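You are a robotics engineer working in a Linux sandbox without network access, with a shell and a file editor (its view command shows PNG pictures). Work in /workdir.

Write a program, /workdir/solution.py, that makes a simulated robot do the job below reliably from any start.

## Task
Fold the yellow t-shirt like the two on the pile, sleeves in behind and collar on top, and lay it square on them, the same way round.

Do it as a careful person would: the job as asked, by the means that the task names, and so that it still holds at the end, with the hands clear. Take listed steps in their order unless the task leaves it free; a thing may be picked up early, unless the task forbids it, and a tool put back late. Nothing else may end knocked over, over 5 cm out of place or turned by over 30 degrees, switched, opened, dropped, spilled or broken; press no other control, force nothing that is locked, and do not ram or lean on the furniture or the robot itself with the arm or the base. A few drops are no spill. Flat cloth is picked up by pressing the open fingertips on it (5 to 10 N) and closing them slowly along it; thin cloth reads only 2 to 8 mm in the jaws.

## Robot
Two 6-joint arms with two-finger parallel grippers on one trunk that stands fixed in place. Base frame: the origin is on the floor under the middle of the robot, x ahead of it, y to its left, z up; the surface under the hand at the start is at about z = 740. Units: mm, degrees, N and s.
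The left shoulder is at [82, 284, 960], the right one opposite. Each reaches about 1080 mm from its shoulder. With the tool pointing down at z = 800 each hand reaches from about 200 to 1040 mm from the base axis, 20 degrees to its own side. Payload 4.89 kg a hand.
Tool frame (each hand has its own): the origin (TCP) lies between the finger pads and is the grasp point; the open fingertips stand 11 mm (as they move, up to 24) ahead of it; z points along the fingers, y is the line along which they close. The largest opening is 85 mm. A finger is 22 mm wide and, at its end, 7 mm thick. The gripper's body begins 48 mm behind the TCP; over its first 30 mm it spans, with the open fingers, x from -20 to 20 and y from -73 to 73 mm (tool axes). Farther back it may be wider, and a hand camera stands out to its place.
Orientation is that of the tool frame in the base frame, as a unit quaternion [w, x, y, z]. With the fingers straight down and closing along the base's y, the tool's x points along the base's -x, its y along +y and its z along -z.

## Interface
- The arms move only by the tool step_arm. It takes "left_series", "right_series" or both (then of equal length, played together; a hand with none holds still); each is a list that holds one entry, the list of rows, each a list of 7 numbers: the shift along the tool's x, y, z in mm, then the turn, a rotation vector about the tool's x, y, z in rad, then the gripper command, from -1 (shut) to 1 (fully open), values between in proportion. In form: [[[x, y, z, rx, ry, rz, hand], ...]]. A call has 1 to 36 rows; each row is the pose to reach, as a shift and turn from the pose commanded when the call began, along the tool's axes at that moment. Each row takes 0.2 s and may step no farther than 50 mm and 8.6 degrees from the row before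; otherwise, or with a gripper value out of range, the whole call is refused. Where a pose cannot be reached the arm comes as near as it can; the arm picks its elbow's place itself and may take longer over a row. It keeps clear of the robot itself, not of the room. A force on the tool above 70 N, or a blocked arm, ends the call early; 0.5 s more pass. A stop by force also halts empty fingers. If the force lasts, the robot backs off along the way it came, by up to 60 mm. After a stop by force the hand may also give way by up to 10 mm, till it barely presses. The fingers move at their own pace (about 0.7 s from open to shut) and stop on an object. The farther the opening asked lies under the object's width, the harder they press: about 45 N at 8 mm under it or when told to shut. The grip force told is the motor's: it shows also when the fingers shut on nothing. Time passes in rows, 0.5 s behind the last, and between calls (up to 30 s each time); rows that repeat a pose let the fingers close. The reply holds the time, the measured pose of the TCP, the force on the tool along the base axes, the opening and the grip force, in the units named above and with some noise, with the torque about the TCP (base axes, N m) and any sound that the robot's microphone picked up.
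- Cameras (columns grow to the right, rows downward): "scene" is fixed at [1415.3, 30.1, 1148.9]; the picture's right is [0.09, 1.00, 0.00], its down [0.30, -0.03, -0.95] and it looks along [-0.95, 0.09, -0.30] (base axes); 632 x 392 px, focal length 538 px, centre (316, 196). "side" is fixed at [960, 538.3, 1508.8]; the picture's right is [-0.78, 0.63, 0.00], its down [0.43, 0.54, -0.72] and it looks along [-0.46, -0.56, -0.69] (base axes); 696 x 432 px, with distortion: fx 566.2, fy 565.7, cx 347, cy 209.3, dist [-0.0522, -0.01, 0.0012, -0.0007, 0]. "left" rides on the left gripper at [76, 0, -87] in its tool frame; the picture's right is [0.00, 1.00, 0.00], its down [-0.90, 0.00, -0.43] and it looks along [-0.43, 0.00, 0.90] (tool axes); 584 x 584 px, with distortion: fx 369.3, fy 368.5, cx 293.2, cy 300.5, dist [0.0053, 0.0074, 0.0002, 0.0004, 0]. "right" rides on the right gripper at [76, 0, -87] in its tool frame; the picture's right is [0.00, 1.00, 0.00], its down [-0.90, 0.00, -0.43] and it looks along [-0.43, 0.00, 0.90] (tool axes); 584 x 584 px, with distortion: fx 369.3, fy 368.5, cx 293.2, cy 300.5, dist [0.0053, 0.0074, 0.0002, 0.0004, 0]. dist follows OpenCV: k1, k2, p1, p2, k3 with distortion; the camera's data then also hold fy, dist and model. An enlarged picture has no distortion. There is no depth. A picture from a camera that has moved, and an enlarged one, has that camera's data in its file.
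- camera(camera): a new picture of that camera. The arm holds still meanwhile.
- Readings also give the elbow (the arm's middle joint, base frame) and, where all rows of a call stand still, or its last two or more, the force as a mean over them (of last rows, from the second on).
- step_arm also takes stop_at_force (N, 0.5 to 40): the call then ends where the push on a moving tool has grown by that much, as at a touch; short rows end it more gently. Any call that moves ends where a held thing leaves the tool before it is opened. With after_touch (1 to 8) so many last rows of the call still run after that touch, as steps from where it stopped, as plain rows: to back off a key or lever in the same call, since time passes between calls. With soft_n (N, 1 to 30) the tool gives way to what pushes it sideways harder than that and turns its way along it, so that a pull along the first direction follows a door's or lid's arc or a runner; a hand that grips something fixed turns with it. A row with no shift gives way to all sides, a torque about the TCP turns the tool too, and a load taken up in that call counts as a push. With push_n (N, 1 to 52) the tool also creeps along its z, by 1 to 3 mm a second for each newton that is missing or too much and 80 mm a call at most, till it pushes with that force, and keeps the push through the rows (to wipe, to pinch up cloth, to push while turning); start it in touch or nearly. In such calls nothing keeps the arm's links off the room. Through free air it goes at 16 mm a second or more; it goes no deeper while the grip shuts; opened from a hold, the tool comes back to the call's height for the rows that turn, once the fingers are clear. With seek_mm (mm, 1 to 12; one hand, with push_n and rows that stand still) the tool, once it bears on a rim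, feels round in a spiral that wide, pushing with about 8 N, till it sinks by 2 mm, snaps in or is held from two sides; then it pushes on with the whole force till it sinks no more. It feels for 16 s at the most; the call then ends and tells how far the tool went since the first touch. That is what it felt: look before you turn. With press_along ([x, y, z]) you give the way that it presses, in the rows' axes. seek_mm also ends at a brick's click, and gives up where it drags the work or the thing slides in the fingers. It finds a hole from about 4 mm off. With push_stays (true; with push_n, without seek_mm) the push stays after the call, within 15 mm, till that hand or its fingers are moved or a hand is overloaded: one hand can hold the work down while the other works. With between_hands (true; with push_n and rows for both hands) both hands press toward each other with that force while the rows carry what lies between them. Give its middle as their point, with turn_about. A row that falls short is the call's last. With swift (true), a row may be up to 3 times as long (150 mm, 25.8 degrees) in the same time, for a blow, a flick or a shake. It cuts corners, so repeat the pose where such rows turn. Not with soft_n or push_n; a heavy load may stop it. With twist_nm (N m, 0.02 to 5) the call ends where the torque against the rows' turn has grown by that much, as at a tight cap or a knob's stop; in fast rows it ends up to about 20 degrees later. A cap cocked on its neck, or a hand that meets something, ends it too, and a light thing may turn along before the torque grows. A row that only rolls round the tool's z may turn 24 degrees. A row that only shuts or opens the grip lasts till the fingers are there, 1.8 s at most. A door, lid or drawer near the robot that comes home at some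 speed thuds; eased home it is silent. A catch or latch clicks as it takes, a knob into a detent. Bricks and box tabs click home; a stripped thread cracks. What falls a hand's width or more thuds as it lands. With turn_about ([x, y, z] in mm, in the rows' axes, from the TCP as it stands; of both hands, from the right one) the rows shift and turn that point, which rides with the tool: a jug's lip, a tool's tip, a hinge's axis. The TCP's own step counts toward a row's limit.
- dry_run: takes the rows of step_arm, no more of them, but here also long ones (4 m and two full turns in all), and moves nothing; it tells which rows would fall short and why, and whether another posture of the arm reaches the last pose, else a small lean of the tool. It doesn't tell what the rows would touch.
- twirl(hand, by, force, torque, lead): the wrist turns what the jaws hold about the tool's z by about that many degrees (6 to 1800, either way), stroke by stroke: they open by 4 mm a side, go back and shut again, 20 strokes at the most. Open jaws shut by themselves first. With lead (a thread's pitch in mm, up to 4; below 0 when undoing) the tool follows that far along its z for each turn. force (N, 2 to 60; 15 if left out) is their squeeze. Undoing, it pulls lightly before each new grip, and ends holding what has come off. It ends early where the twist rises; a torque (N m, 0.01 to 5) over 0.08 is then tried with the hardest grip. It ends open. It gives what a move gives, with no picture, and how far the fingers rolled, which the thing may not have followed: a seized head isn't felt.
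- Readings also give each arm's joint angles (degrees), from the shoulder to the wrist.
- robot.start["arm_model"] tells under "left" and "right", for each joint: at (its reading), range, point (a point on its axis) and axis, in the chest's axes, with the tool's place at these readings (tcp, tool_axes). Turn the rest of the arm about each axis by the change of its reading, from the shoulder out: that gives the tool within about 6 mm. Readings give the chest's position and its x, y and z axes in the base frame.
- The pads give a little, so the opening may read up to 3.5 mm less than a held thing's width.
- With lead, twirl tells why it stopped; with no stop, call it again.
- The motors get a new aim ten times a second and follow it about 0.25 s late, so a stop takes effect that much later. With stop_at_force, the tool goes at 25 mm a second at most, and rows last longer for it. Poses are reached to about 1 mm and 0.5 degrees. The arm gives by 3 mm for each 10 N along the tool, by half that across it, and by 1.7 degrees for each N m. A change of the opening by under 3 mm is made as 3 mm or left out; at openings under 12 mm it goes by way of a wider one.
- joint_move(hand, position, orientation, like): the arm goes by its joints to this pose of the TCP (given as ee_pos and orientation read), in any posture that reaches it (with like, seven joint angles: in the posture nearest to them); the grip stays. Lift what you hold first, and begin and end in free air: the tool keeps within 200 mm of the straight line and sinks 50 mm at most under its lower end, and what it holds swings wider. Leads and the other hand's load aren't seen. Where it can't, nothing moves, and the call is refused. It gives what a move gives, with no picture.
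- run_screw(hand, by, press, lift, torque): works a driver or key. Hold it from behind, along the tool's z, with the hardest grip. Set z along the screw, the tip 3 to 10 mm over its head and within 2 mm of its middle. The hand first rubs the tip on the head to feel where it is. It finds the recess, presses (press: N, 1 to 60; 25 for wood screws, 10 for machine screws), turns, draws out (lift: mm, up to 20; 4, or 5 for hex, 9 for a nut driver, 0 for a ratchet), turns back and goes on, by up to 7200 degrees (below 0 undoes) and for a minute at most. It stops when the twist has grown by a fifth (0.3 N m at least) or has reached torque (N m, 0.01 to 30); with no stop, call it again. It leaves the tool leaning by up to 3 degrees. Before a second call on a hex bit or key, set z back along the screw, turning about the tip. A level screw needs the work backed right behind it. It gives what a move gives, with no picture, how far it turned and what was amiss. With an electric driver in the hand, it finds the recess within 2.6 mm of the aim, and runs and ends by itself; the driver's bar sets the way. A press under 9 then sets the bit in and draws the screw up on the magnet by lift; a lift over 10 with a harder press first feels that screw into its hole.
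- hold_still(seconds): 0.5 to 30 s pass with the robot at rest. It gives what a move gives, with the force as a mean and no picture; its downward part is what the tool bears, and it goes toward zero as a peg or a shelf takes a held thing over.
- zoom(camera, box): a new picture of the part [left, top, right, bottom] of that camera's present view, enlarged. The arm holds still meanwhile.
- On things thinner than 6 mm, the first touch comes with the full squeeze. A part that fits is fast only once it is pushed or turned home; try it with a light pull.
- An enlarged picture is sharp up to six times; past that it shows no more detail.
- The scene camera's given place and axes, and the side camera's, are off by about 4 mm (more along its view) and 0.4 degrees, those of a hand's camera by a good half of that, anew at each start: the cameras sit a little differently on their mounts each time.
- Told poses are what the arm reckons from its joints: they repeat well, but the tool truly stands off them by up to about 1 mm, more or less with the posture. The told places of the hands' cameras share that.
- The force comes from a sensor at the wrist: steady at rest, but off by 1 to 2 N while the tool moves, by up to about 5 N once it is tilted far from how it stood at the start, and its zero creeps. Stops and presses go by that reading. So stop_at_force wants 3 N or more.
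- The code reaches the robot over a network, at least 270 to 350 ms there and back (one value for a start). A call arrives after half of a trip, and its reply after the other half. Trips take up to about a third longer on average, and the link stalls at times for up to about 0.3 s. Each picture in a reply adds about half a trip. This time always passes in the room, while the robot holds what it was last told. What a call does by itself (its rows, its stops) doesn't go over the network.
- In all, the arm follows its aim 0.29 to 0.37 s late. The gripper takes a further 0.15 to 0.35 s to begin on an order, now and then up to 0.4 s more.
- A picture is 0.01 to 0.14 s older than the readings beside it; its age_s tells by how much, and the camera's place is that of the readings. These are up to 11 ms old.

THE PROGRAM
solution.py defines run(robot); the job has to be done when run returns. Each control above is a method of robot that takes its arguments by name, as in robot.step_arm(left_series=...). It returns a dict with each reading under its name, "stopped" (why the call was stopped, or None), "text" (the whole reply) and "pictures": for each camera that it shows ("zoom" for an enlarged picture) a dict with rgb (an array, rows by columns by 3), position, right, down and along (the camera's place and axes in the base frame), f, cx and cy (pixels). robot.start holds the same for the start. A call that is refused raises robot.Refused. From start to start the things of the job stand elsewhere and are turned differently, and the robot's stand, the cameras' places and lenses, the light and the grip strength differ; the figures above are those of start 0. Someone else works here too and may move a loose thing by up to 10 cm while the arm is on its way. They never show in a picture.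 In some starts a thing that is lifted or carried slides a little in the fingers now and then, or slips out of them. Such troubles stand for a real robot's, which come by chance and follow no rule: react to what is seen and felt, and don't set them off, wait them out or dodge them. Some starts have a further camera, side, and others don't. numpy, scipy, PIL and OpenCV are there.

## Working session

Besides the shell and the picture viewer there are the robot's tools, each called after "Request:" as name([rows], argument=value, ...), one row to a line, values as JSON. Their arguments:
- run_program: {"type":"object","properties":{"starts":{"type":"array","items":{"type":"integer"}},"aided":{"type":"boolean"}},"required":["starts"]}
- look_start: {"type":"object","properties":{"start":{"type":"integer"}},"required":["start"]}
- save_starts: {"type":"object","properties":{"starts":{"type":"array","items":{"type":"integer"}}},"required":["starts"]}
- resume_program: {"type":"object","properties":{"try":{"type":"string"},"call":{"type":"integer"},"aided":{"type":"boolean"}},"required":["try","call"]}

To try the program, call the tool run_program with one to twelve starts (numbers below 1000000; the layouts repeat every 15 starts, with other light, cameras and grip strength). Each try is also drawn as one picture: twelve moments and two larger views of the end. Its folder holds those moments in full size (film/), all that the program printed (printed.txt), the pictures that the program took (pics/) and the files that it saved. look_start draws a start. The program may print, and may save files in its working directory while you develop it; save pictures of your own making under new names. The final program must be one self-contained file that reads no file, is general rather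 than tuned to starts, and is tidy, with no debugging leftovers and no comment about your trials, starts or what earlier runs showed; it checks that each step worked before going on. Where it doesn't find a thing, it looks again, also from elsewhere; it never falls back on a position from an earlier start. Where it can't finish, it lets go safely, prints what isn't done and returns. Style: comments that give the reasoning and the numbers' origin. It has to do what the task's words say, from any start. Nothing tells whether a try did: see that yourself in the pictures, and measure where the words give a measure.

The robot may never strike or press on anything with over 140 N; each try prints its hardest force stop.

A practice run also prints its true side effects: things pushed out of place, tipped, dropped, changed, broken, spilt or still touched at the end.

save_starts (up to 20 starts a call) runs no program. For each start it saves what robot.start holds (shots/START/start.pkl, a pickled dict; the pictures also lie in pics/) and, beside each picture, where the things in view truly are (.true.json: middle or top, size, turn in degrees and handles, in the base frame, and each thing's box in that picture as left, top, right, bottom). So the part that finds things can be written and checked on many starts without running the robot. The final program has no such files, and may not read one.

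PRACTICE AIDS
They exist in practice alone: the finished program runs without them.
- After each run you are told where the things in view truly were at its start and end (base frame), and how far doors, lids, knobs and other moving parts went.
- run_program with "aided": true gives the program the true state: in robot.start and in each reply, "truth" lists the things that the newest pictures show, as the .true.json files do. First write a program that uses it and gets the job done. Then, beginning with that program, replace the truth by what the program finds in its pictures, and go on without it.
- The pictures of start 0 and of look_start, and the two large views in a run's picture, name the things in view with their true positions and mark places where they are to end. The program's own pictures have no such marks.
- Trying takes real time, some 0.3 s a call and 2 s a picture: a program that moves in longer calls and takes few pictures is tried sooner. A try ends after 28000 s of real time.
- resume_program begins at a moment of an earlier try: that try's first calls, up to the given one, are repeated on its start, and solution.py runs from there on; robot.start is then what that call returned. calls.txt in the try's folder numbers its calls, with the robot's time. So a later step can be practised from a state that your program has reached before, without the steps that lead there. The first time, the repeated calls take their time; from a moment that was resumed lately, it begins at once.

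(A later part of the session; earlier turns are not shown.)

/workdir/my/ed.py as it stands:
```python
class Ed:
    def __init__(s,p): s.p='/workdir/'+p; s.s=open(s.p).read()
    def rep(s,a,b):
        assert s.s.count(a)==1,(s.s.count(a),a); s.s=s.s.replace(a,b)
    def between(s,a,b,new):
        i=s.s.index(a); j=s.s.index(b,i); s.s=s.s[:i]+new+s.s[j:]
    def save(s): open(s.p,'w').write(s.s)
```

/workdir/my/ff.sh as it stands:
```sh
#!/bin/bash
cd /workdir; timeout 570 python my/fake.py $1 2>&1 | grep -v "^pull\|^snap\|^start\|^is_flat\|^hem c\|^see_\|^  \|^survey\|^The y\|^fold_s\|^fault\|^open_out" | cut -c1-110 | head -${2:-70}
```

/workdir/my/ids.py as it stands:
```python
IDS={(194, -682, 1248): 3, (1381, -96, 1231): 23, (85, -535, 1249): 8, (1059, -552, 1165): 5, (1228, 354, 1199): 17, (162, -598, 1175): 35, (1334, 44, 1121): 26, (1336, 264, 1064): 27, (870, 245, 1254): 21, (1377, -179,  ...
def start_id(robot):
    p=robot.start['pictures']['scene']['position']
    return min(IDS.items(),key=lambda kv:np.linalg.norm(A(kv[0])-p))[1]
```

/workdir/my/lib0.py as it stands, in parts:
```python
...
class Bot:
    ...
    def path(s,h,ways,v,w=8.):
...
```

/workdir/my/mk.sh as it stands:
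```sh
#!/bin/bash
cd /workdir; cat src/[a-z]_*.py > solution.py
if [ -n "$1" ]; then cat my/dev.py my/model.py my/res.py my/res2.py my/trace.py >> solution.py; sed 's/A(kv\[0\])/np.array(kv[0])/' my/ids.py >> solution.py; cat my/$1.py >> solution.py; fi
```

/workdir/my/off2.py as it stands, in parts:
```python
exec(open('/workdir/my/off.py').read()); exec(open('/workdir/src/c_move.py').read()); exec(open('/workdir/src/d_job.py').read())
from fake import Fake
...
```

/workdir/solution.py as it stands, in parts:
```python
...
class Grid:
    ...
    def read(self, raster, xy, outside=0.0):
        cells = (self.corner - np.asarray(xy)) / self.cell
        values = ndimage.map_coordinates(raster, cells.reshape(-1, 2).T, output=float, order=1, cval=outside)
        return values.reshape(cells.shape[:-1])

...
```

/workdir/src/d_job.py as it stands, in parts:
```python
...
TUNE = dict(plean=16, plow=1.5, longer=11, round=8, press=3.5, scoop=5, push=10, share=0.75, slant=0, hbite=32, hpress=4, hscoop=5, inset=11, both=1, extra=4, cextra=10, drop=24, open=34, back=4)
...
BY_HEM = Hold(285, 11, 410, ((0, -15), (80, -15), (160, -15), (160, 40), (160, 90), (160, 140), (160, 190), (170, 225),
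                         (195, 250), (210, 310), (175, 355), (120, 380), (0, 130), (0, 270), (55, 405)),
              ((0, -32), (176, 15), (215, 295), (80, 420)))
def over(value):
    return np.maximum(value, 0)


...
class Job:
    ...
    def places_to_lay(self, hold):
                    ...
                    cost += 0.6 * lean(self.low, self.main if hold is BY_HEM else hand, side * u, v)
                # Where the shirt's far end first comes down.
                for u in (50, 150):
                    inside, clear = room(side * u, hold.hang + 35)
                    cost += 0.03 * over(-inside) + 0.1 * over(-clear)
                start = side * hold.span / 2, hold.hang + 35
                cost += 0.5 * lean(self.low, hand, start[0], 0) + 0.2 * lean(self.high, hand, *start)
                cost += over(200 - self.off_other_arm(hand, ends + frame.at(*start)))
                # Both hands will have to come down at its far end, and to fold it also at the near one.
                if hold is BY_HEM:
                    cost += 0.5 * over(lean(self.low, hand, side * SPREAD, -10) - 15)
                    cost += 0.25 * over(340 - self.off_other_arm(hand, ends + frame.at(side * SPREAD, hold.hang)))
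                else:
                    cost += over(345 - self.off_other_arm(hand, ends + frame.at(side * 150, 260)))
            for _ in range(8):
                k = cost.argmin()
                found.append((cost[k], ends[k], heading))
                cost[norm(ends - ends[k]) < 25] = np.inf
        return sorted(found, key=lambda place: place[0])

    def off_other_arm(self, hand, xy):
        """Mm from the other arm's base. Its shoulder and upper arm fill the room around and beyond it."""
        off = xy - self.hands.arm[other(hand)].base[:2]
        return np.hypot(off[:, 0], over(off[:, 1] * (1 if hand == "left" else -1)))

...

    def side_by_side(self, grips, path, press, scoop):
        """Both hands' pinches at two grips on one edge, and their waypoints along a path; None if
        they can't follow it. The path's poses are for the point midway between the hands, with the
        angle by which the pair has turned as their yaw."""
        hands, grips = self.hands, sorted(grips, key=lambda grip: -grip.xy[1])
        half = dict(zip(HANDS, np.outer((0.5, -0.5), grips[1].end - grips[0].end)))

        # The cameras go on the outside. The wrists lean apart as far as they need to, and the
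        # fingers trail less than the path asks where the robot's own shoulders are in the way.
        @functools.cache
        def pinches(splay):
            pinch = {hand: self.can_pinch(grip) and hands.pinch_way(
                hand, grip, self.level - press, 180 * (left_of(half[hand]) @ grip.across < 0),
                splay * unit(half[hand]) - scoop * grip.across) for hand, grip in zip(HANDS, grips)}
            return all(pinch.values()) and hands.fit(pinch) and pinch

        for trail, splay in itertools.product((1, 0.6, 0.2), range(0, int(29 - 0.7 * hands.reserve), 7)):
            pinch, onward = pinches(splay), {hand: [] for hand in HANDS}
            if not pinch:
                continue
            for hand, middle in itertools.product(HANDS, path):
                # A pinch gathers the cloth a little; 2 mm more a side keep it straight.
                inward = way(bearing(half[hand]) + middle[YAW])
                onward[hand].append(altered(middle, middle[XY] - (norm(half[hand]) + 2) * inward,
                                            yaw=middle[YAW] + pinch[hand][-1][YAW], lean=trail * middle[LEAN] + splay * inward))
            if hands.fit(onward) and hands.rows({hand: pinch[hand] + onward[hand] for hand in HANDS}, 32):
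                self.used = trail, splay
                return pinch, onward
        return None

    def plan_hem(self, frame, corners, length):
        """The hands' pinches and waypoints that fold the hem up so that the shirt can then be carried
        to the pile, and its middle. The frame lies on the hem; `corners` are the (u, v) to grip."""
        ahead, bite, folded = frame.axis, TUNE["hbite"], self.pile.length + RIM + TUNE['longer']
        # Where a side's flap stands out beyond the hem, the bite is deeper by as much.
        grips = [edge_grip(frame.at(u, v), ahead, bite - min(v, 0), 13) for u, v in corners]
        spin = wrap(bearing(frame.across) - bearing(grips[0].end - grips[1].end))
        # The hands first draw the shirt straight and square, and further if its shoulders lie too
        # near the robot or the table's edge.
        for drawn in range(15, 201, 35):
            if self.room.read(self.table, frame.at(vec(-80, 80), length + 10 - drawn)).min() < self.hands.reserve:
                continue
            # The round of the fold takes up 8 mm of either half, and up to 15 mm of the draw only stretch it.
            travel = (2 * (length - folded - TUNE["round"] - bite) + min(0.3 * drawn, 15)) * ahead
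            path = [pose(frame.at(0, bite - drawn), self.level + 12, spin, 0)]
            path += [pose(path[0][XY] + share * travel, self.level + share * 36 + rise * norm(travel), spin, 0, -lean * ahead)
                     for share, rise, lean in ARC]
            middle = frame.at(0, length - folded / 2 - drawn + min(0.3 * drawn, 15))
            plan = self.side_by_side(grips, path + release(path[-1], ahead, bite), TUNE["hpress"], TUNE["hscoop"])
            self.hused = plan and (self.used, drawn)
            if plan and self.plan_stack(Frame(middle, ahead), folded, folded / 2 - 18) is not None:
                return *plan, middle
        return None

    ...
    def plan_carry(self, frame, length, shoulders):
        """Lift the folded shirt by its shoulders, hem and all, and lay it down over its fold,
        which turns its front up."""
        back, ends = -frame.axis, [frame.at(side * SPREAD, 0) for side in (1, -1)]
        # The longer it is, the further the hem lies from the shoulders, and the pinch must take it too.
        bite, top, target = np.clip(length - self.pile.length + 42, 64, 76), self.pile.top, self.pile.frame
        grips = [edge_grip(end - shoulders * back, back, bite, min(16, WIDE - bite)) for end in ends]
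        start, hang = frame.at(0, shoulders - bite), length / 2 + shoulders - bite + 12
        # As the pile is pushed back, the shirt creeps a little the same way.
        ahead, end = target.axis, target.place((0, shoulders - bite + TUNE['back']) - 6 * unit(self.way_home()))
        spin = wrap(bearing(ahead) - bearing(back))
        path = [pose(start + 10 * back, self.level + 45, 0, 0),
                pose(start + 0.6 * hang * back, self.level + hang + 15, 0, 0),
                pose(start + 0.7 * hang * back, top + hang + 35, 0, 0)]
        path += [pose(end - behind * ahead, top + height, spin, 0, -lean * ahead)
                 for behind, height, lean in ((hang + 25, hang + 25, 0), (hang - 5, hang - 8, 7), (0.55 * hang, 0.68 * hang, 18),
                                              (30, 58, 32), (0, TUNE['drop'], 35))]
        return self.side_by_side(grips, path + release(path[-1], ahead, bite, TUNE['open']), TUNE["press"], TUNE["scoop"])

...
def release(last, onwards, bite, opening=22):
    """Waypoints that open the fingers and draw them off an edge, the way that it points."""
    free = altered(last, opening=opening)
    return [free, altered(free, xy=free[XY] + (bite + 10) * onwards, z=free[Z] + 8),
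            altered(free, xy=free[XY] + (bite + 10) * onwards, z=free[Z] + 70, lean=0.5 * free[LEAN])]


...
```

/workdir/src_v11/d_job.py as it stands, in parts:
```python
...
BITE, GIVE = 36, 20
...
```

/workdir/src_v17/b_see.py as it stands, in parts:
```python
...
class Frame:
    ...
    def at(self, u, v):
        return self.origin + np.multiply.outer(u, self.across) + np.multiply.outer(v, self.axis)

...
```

```bash
cd /workdir; python - <<'EOF'
import sys; sys.path.insert(0,'my')
from ed import Ed
e=Ed('src/d_job.py')
e.rep('''                # Both hands will have to come down at its far end, and to fold it also at the near one.
                if hold is BY_HEM:
''','''                if hold is BY_HEM:
                    # Both hands will have to come down at the hem, and then at the shoulders.
''')
e.rep('''                else:
                    cost += over(345 - self.off_other_arm(hand, ends + frame.at(side * 150, 260)))
''','')
e.rep("def side_by_side(self, grips, path, press, scoop):","def side_by_side(self, grips, path, press, scoop, trails):")
e.rep("itertools.product((1, 0.6, 0.2), range","itertools.product(trails, range")
e.rep('''TUNE["hpress"], TUNE["hscoop"])''','''TUNE["hpress"], TUNE["hscoop"], (1, 0.6, 0.2))''')
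e.rep('''        return self.side_by_side(grips, path + release(path[-1], ahead, bite, TUNE['open']), TUNE["press"], TUNE["scoop"])''','''        # From upright fingers the collar might fall back on the chest.
        trails = (1,) if self.hands.reserve else (1, 0.7)
        return self.side_by_side(grips, path + release(path[-1], ahead, bite, TUNE['open']), TUNE["press"], TUNE["scoop"], trails)''')
e.save()
EOF
cat > my/f2.sh <<'EOF'
#!/bin/bash
cd /workdir; sed 's#/tmp/fk#/tmp/fk2#g' my/fake.py > my/fake2.py
F='^==\|^plan_lay\|^push \|^stack\|^flaws\|GIVE\|MISH\|Error'
(timeout 560 python my/fake.py $1 2>&1 | grep "$F" | cut -c1-100 > /tmp/o1) & (timeout 560 python my/fake2.py $2 2>&1 | grep "$F" | cut -c1-100 > /tmp/o2); wait
cat /tmp/o1 /tmp/o2 | sed 's/plan_lay \([0-9]*\) \[[^]]*\]/L\1/; s/push \(.\)[a-z]* \(\[[^]]*\]\).*/P\1\2/; s/^flaws.*/ok/; s/\.0//g' | tr '\n' ' ' | sed 's/== /\n/g'; echo
EOF
chmod +x my/f2.sh; my/mk.sh e0; my/f2.sh 0,1,2,3,4,5,7 8,9,10,11,12,13,14
```

```text
start 0 sim 198 cpu 10.5 L20 ([340, -210], 190, (0, 0)) L20 ([680, 100], 50, (0, 0)) stack (1, 7) ok 
start 1 sim 301 cpu 31.8 L20 ([640, -580], -10, (0, 0)) L20 None L20 None L10 None L10 ([740, -430], 20, (0, 0)) Pr[36, -125] L10 ([770, -440], 20, (0, 0)) Pr[-36, 125] Pr[114, 38] Pr[-86, 298] stack (0.7, 0) Pr[-116, -33] Pr[80, -293] ok 
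start 2 sim 238 cpu 12 L20 ([290, -300], 170, (0, 0)) L20 ([630, -80], 40, (0, 0)) Pr[60, -0] Pr[-0, 200] stack (1, 7) Pr[-60, -200] ok 
start 3 sim 249 cpu 10 L20 ([330, -400], 180, (0, 0)) L20 ([740, -190], 45, (0, 0)) Pr[75, 29] Pr[-108, 280] stack (1, 7) Pr[30, -303] ok 
start 4 sim 253 cpu 11.8 L20 ([320, -440], 170, (0, 0)) L20 ([730, -220], 40, (0, 0)) Pr[60, 2] Pr[-13, 360] stack (1, 7) Pr[-47, -362] ok 
start 5 sim 229 cpu 10.6 L20 ([320, -370], 180, (0, 180)) L20 ([630, 40], 50, (0, 0)) Pr[8, 83] stack (1, 7) Pr[-9, -82] ok 
start 7 sim 206 cpu 8.4 L20 ([400, -290], 170, (180, 0)) L20 ([620, -240], -40, (0, 0)) stack (1, 0) ok 
start 8 sim 256 cpu 10.3 L20 ([320, -380], 180, (0, 0)) L20 ([710, -180], 40, (0, 0)) Pr[77, 290] Pr[-58, 15] stack (1, 7) Pr[-23, -304] ok 
start 9 sim 255 cpu 14.5 L20 ([350, -420], 170, (0, 0)) L20 ([730, -250], 35, (0, 0)) Pr[20, 0] Pr[0, 360] stack (1, 7) Pr[-20, -360] ok 
start 10 sim 208 cpu 20.2 L20 None L10 ([280, -200], 170, (0, 0)) L20 ([640, 10], 40, (0, 0)) stack (1, 0) ok 
start 11 sim 199 cpu 8.8 L20 ([290, -170], 170, (0, 0)) L20 ([620, 20], 40, (0, 0)) stack (1, 0) ok 
start 12 sim 265 cpu 12.1 L20 ([320, -350], 180, (0, 0)) L20 ([670, -120], 45, (0, 0)) Pr[-98, -219] Pr[-274, 122] stack (1, 7) Pr[98, 219] Pr[273, -122] ok 
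start 13 sim 203 cpu 8.5 L20 ([330, -270], 190, (0, 0)) L20 ([610, -260], -45, (0, 0)) stack (1, 7) ok 
start 14 sim 204 cpu 8.7 L20 ([430, -140], 210, (0, 0)) L20 ([650, 10], 40, (0, 0)) stack (1, 0) ok 
```

```bash
cd /workdir; my/mk.sh e18; python -c "
import ast;ast.parse(open('solution.py').read())"; my/ff.sh 0 | tail -2; rm -rf src_v18; cp -r src src_v18
```

```text
return_pile
flaws [0.27, 0.38, 0.24, 0.32, 0.1, 0.34, 0.0]
```

Request:
run_program(starts=[46,61,49,57,52,44,50,15,19,22,28,23], aided=true)

```text
start 46: the program ran to its end; ended at 479 s after 185 calls; force stops 0; side effects: child tee is still touched; picture: runs/018_start46/film.png
truly, at the start (base frame, mm): yellow t-shirt middle [752.0, -403.0, 762.0], its own corners (two of the hem, then the upper outer ends) [[714.0, -393.0, 742.0], [701.0, -413.0, 741.0], [755.0, -494.0, 741.0], [654.0, -307.0, 743.0]], the middle of its top edge [755.0, -353.0, 742.0], 27% lying open
truly, at the end (base frame, mm): yellow t-shirt middle [686.0, -454.0, 748.0], its own corners (two of the hem, then the upper outer ends) [[566.0, -365.0, 742.0], [507.0, -606.0, 742.0], [725.0, -556.0, 770.0], [789.0, -231.0, 741.0]], the middle of its top edge [857.0, -483.0, 755.0], 71% lying open; folded blue t-shirt middle [788.0, -661.0, 750.0], turned -77.0 degrees; folded red t-shirt middle [778.0, -673.0, 771.0], turned -74.0 degrees

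start 61: the program ran to its end; ended at 461 s after 171 calls; force stops 0; side effects: none; picture: runs/018_start61/film.png
truly, at the start (base frame, mm): yellow t-shirt middle [752.0, -403.0, 762.0], its own corners (two of the hem, then the upper outer ends) [[714.0, -393.0, 742.0], [701.0, -413.0, 741.0], [755.0, -494.0, 741.0], [654.0, -307.0, 743.0]], the middle of its top edge [755.0, -353.0, 742.0], 27% lying open
truly, at the end (base frame, mm): yellow t-shirt middle [604.0, -398.0, 744.0], its own corners (two of the hem, then the upper outer ends) [[774.0, -212.0, 725.0], [823.0, -387.0, 755.0], [518.0, -416.0, 768.0], [466.0, -282.0, 698.0]], the middle of its top edge [414.0, -473.0, 742.0], 71% lying open

start 49: the program ran to its end; ended at 350 s after 131 calls; force stops 0; side effects: none; picture: runs/018_start49/film.png
truly, at the start (base frame, mm): yellow t-shirt middle [794.0, -222.0, 762.0], its own corners (two of the hem, then the upper outer ends) [[755.0, -217.0, 742.0], [744.0, -238.0, 741.0], [807.0, -312.0, 741.0], [686.0, -137.0, 742.0]], the middle of its top edge [791.0, -172.0, 741.0], 28% lying open; folded red t-shirt middle [828.0, -522.0, 771.0], turned -88.0 degrees; folded blue t-shirt middle [838.0, -517.0, 750.0], turned -90.0 degrees
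truly, at the end (base frame, mm): yellow t-shirt middle [828.0, -524.0, 795.0], its own corners (two of the hem, then the upper outer ends) [[918.0, -499.0, 797.0], [929.0, -563.0, 793.0], [835.0, -570.0, 790.0], [871.0, -460.0, 790.0]], the middle of its top edge [931.0, -539.0, 793.0], 27% lying open; folded red t-shirt middle [835.0, -518.0, 771.0], turned -89.0 degrees; folded blue t-shirt middle [844.0, -515.0, 750.0], turned -90.0 degrees
The yellow t-shirt lies folded on the pile.

start 57: the program ran to its end; ended at 421 s after 157 calls; force stops 0; side effects: none; picture: runs/018_start57/film.png
truly, at the start (base frame, mm): yellow t-shirt middle [759.0, -105.0, 762.0], its own corners (two of the hem, then the upper outer ends) [[720.0, -97.0, 742.0], [708.0, -118.0, 742.0], [766.0, -196.0, 741.0], [658.0, -13.0, 743.0]], the middle of its top edge [760.0, -55.0, 741.0], 27% lying open; folded red t-shirt middle [807.0, -430.0, 771.0], turned -114.0 degrees; folded blue t-shirt middle [817.0, -425.0, 750.0], turned -116.0 degrees
truly, at the end (base frame, mm): yellow t-shirt middle [786.0, -426.0, 795.0], its own corners (two of the hem, then the upper outer ends) [[900.0, -426.0, 791.0], [851.0, -517.0, 795.0], [753.0, -484.0, 797.0], [818.0, -379.0, 791.0]], the middle of its top edge [876.0, -480.0, 791.0], 28% lying open; folded red t-shirt middle [799.0, -426.0, 771.0], turned -119.0 degrees; folded blue t-shirt middle [803.0, -424.0, 750.0], turned -120.0 degrees
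The yellow t-shirt lies folded on the pile.

start 52: the program ran to its end; ended at 470 s after 164 calls; force stops 0; side effects: child tee is still touched; picture: runs/018_start52/film.png
truly, at the start (base frame, mm): yellow t-shirt middle [733.0, 359.0, 762.0], its own corners (two of the hem, then the upper outer ends) [[696.0, 372.0, 742.0], [682.0, 352.0, 741.0], [731.0, 268.0, 741.0], [647.0, 467.0, 734.0]], the middle of its top edge [739.0, 409.0, 741.0], 27% lying open; folded red t-shirt middle [784.0, 62.0, 771.0], turned -79.0 degrees; folded blue t-shirt middle [795.0, 75.0, 750.0], turned -82.0 degrees
truly, at the end (base frame, mm): yellow t-shirt middle [402.0, -83.0, 753.0], its own corners (two of the hem, then the upper outer ends) [[371.0, -21.0, 754.0], [316.0, -89.0, 754.0], [410.0, -29.0, 750.0], [416.0, -35.0, 764.0]], the middle of its top edge [330.0, -47.0, 747.0], 23% lying open; folded red t-shirt middle [784.0, 62.0, 771.0], turned -79.0 degrees; folded blue t-shirt middle [795.0, 75.0, 750.0], turned -82.0 degrees

start 44: the program ran to its end; ended at 296 s after 118 calls; force stops 0; side effects: none; picture: runs/018_start44/film.png
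truly, at the start (base frame, mm): yellow t-shirt middle [774.0, 52.0, 762.0], its own corners (two of the hem, then the upper outer ends) [[738.0, 67.0, 742.0], [722.0, 49.0, 741.0], [764.0, -39.0, 741.0], [695.0, 165.0, 737.0]], the middle of its top edge [784.0, 101.0, 741.0], 27% lying open; folded red t-shirt middle [777.0, -283.0, 771.0], turned -72.0 degrees; folded blue t-shirt middle [786.0, -273.0, 750.0], turned -75.0 degrees
truly, at the end (base frame, mm): yellow t-shirt middle [758.0, -290.0, 794.0], its own corners (two of the hem, then the upper outer ends) [[844.0, -218.0, 790.0], [868.0, -287.0, 792.0], [776.0, -333.0, 795.0], [748.0, -250.0, 791.0]], the middle of its top edge [856.0, -256.0, 788.0], 27% lying open; folded red t-shirt middle [777.0, -283.0, 771.0], turned -72.0 degrees; folded blue t-shirt middle [786.0, -273.0, 750.0], turned -75.0 degrees
The yellow t-shirt lies folded on the pile.

start 50: the program ran to its end; ended at 465 s after 183 calls; force stops 0; side effects: none; picture: runs/018_start50/film.png
truly, at the start (base frame, mm): yellow t-shirt middle [708.0, 26.0, 762.0], its own corners (two of the hem, then the upper outer ends) [[669.0, 34.0, 742.0], [657.0, 13.0, 742.0], [715.0, -65.0, 741.0], [607.0, 117.0, 743.0]], the middle of its top edge [709.0, 76.0, 741.0], 27% lying open; folded red t-shirt middle [791.0, -253.0, 771.0], turned -112.0 degrees; folded blue t-shirt middle [800.0, -249.0, 750.0], turned -114.0 degrees
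truly, at the end (base frame, mm): yellow t-shirt middle [348.0, -222.0, 750.0], its own corners (two of the hem, then the upper outer ends) [[202.0, -414.0, 752.0], [274.0, -241.0, 764.0], [325.0, 18.0, 758.0], [501.0, -362.0, 741.0]], the middle of its top edge [484.0, -118.0, 744.0], 60% lying open
Not neat yet: its front is not on top

start 15: the program ran to its end; ended at 461 s after 192 calls; force stops 1, the hardest at 70 N; side effects: tee pile was pushed out of place; child tee is still touched; picture: runs/018_start15/film.png
truly, at the start (base frame, mm): yellow t-shirt middle [801.0, 66.0, 762.0], its own corners (two of the hem, then the upper outer ends) [[767.0, 85.0, 742.0], [749.0, 69.0, 742.0], [782.0, -23.0, 741.0], [730.0, 183.0, 743.0]], the middle of its top edge [817.0, 114.0, 741.0], 27% lying open; folded red t-shirt middle [839.0, -186.0, 771.0], turned -93.0 degrees; folded blue t-shirt middle [849.0, -187.0, 750.0], turned -96.0 degrees
truly, at the end (base frame, mm): yellow t-shirt middle [304.0, -227.0, 946.0], its own corners (two of the hem, then the upper outer ends) [[361.0, -335.0, 1159.0], [249.0, -113.0, 1173.0], [206.0, -73.0, 830.0], [355.0, -372.0, 818.0]], the middle of its top edge [314.0, -225.0, 762.0], 16% lying open

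start 19: the program ran to its end; ended at 463 s after 191 calls; force stops 0; side effects: none; picture: runs/018_start19/film.png
truly, at the start (base frame, mm): yellow t-shirt middle [794.0, -222.0, 762.0], its own corners (two of the hem, then the upper outer ends) [[755.0, -217.0, 742.0], [744.0, -238.0, 741.0], [807.0, -312.0, 741.0], [686.0, -137.0, 742.0]], the middle of its top edge [791.0, -172.0, 741.0], 28% lying open; folded red t-shirt middle [828.0, -522.0, 771.0], turned -88.0 degrees; folded blue t-shirt middle [838.0, -517.0, 750.0], turned -90.0 degrees
truly, at the end (base frame, mm): yellow t-shirt middle [404.0, -428.0, 745.0], its own corners (two of the hem, then the upper outer ends) [[611.0, -282.0, 742.0], [581.0, -581.0, 742.0], [323.0, -645.0, 741.0], [322.0, -180.0, 722.0]], the middle of its top edge [418.0, -409.0, 746.0], 68% lying open

start 22: the program ran to its end; ended at 463 s after 183 calls; force stops 0; side effects: none; picture: runs/018_start22/film.png
truly, at the start (base frame, mm): yellow t-shirt middle [733.0, 359.0, 762.0], its own corners (two of the hem, then the upper outer ends) [[696.0, 372.0, 742.0], [682.0, 352.0, 741.0], [731.0, 268.0, 741.0], [647.0, 466.0, 734.0]], the middle of its top edge [739.0, 409.0, 741.0], 27% lying open
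truly, at the end (base frame, mm): yellow t-shirt middle [402.0, 10.0, 748.0], its own corners (two of the hem, then the upper outer ends) [[225.0, -147.0, 743.0], [477.0, -193.0, 747.0], [621.0, 104.0, 741.0], [268.0, 112.0, 763.0]], the middle of its top edge [384.0, 183.0, 742.0], 70% lying open

start 28: the program ran to its end; ended at 460 s after 166 calls; force stops 1, the hardest at 70 N; side effects: none; picture: runs/018_start28/film.png
truly, at the start (base frame, mm): yellow t-shirt middle [696.0, 330.0, 762.0], its own corners (two of the hem, then the upper outer ends) [[660.0, 346.0, 742.0], [645.0, 328.0, 742.0], [685.0, 240.0, 741.0], [615.0, 440.0, 743.0]], the middle of its top edge [708.0, 379.0, 741.0], 27% lying open; folded red t-shirt middle [749.0, 60.0, 771.0], turned -64.0 degrees; folded blue t-shirt middle [756.0, 65.0, 750.0], turned -67.0 degrees
truly, at the end (base frame, mm): yellow t-shirt middle [742.0, 55.0, 795.0], its own corners (two of the hem, then the upper outer ends) [[805.0, 144.0, 797.0], [850.0, 59.0, 794.0], [788.0, 12.0, 791.0], [714.0, 77.0, 788.0]], the middle of its top edge [837.0, 94.0, 789.0], 27% lying open; folded red t-shirt middle [749.0, 60.0, 771.0], turned -64.0 degrees; folded blue t-shirt middle [756.0, 65.0, 750.0], turned -67.0 degrees

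start 23: the program ran to its end; ended at 464 s after 176 calls; force stops 0; side effects: none; picture: runs/018_start23/film.png
truly, at the start (base frame, mm): yellow t-shirt middle [842.0, -171.0, 762.0], its own corners (two of the hem, then the upper outer ends) [[802.0, -172.0, 742.0], [796.0, -195.0, 741.0], [871.0, -257.0, 741.0], [721.0, -107.0, 743.0]], the middle of its top edge [830.0, -122.0, 741.0], 27% lying open; folded red t-shirt middle [807.0, -482.0, 771.0], turned -105.0 degrees; folded blue t-shirt middle [817.0, -482.0, 750.0], turned -107.0 degrees
truly, at the end (base frame, mm): yellow t-shirt middle [539.0, -313.0, 745.0], its own corners (two of the hem, then the upper outer ends) [[809.0, -271.0, 752.0], [591.0, -49.0, 751.0], [351.0, -257.0, 741.0], [569.0, -520.0, 743.0]], the middle of its top edge [403.0, -455.0, 742.0], 94% lying open
```

```bash
cd /workdir; wc -l src/*.py; ls runs | tail -15; for s in 50 52; do echo "== $s"; grep -v "^pull\|^t=\|^pic\|^see_pile" runs/018_start$s/log.txt | cut -c1-170 | head -90; done
```

```text
  157 src/a_geom.py
  346 src/b_see.py
  312 src/c_move.py
  926 src/d_job.py
 1741 total
017_start39
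017_start41
017_start42
018_start15
018_start19
018_start22
018_start23
018_start28
018_start44
018_start46
018_start49
018_start50
018_start52
018_start57
018_start61
== 50
start -1 {'plean': 16, 'plow': 1.5, 'longer': 11, 'round': 8, 'press': 3.5, 'scoop': 5, 'push': 10, 'share': 0.75, 'slant': 0, 'hbite': 32, 'hpress': 4, 'hscoop': 5, 'ins
survey [789.3, -255.0] -21.2 180.1 217.9 781.3 739.5
plan_lay 20 [789.3, -255.0] ([320.0, -370.0], 180, (0, 0))
is_flat False 2.4 309.1 97.0 275.0
face_up None -178.4
plan_lay 20 [789.3, -255.0] ([640.0, 30.0], 45, (0, 0))
is_flat True 0.6 319.1 139.7 417.0
face_up False -134.4
open_out [645.9, 35.9] -134.4 319.1
fold ['right', 'left'] [np.float64(0.0), np.float64(0.0)]
fold ['right', 'left'] [np.float64(0.0), np.float64(0.0)]
fold_sides [503.8, -116.4] -134.0 187.0 440.3
hem corners [[80.0, 1.0], [-78.0, 1.0]] 440.2
fold_hem [436.6, -187.3] -134.5 184.5 229.7 ((0.2, 7), 15)
push right [10.0, 125.0] [[16.0, -0.0], [16.0, -0.0], [14.0, -0.0]]
see_stack [806.6, -145.5] -18.8 TRUE corners [[-92, -106], [-83, 88], [96, 88], [97, -108]] neck [11.0, 46.0] top 52.0 pile [810.0, -143.0] -109.0
stack (1, 7)
push right [-18.0, -110.0] [[8.0, 0.0], [14.0, -0.0], [16.0, -0.0]]
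see_stack [788.8, -255.3] -18.8 TRUE corners [[-97, -104], [-88, 89], [90, 89], [92, -108]] neck [6.0, 47.0] top 52.0 pile [778.0, -250.0] -113.0
return_pile
see_stack [774.4, -257.2] -23.1 TRUE corners [[-97, -104], [-88, 89], [90, 89], [92, -108]] neck [6.0, 47.0] top 52.0 pile [778.0, -250.0] -113.0
fault (inf, 'its front is not on top') [-98.1, 98.4, -110.8, 101.1] -21.1 186.5 213.8 TRUE corners [[-97, -104], [-88, 89], [90, 89], [92, -108]] neck [6.0, 47.0] top 52.
see_stack [774.4, -257.2] -23.1 TRUE corners [[-97, -104], [-88, 89], [90, 89], [92, -108]] neck [6.0, 47.0] top 52.0 pile [778.0, -250.0] -113.0
drag
plan_lay 20 [776.2, -252.0] ([280.0, -200.0], 170, (0, 0))
plan_lay 20 [776.2, -252.0] ([280.0, -200.0], 170, (180, 0))
time up
== 52
start -1 {'plean': 16, 'plow': 1.5, 'longer': 11, 'round': 8, 'press': 3.5, 'scoop': 5, 'push': 10, 'share': 0.75, 'slant': 0, 'hbite': 32, 'hpress': 4, 'hscoop': 5, 'ins
survey [777.6, 63.8] 12.4 177.9 218.0 780.3 739.5
plan_lay 20 [777.6, 63.8] None
plan_lay 10 [777.6, 63.8] None
plan_lay 0 [777.6, 63.8] None
plan_lay 20 [777.6, 63.8] ([290.0, 0.0], 180, (180, 0))
plan_lay 20 [777.6, 63.8] ([290.0, 0.0], 180, (0, 0))
plan_lay 20 [777.6, 63.8] None
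plan_lay 10 [777.6, 63.8] None
plan_lay 0 [777.6, 63.8] ([400.0, -210.0], 170, (0, 0))
plan_lay 20 [777.6, 63.8] ([290.0, 0.0], 180, (0, 0))
is_flat False 1.0 306.0 104.3 300.0
face_up None 179.0
plan_lay 20 [777.6, 63.8] ([620.0, -240.0], -40, (0, 0))
is_flat True 0.4 317.4 142.6 416.0
face_up False 141.9
open_out [629.5, -260.2] 141.9 317.4
fold ['left'] [np.float64(0.0)]
fold ['left'] [np.float64(0.0)]
fold ['left'] [np.float64(0.0)]
fold ['left'] [np.float64(0.0)]
fold_sides [459.8, -130.3] 143.2 186.0 428.5
hem corners [[76.0, -5.0], [-83.0, 6.0]] 428.2
fold_hem [386.8, -80.2] 142.6 189.0 245.7 ((1, 0), 15)
time up
```

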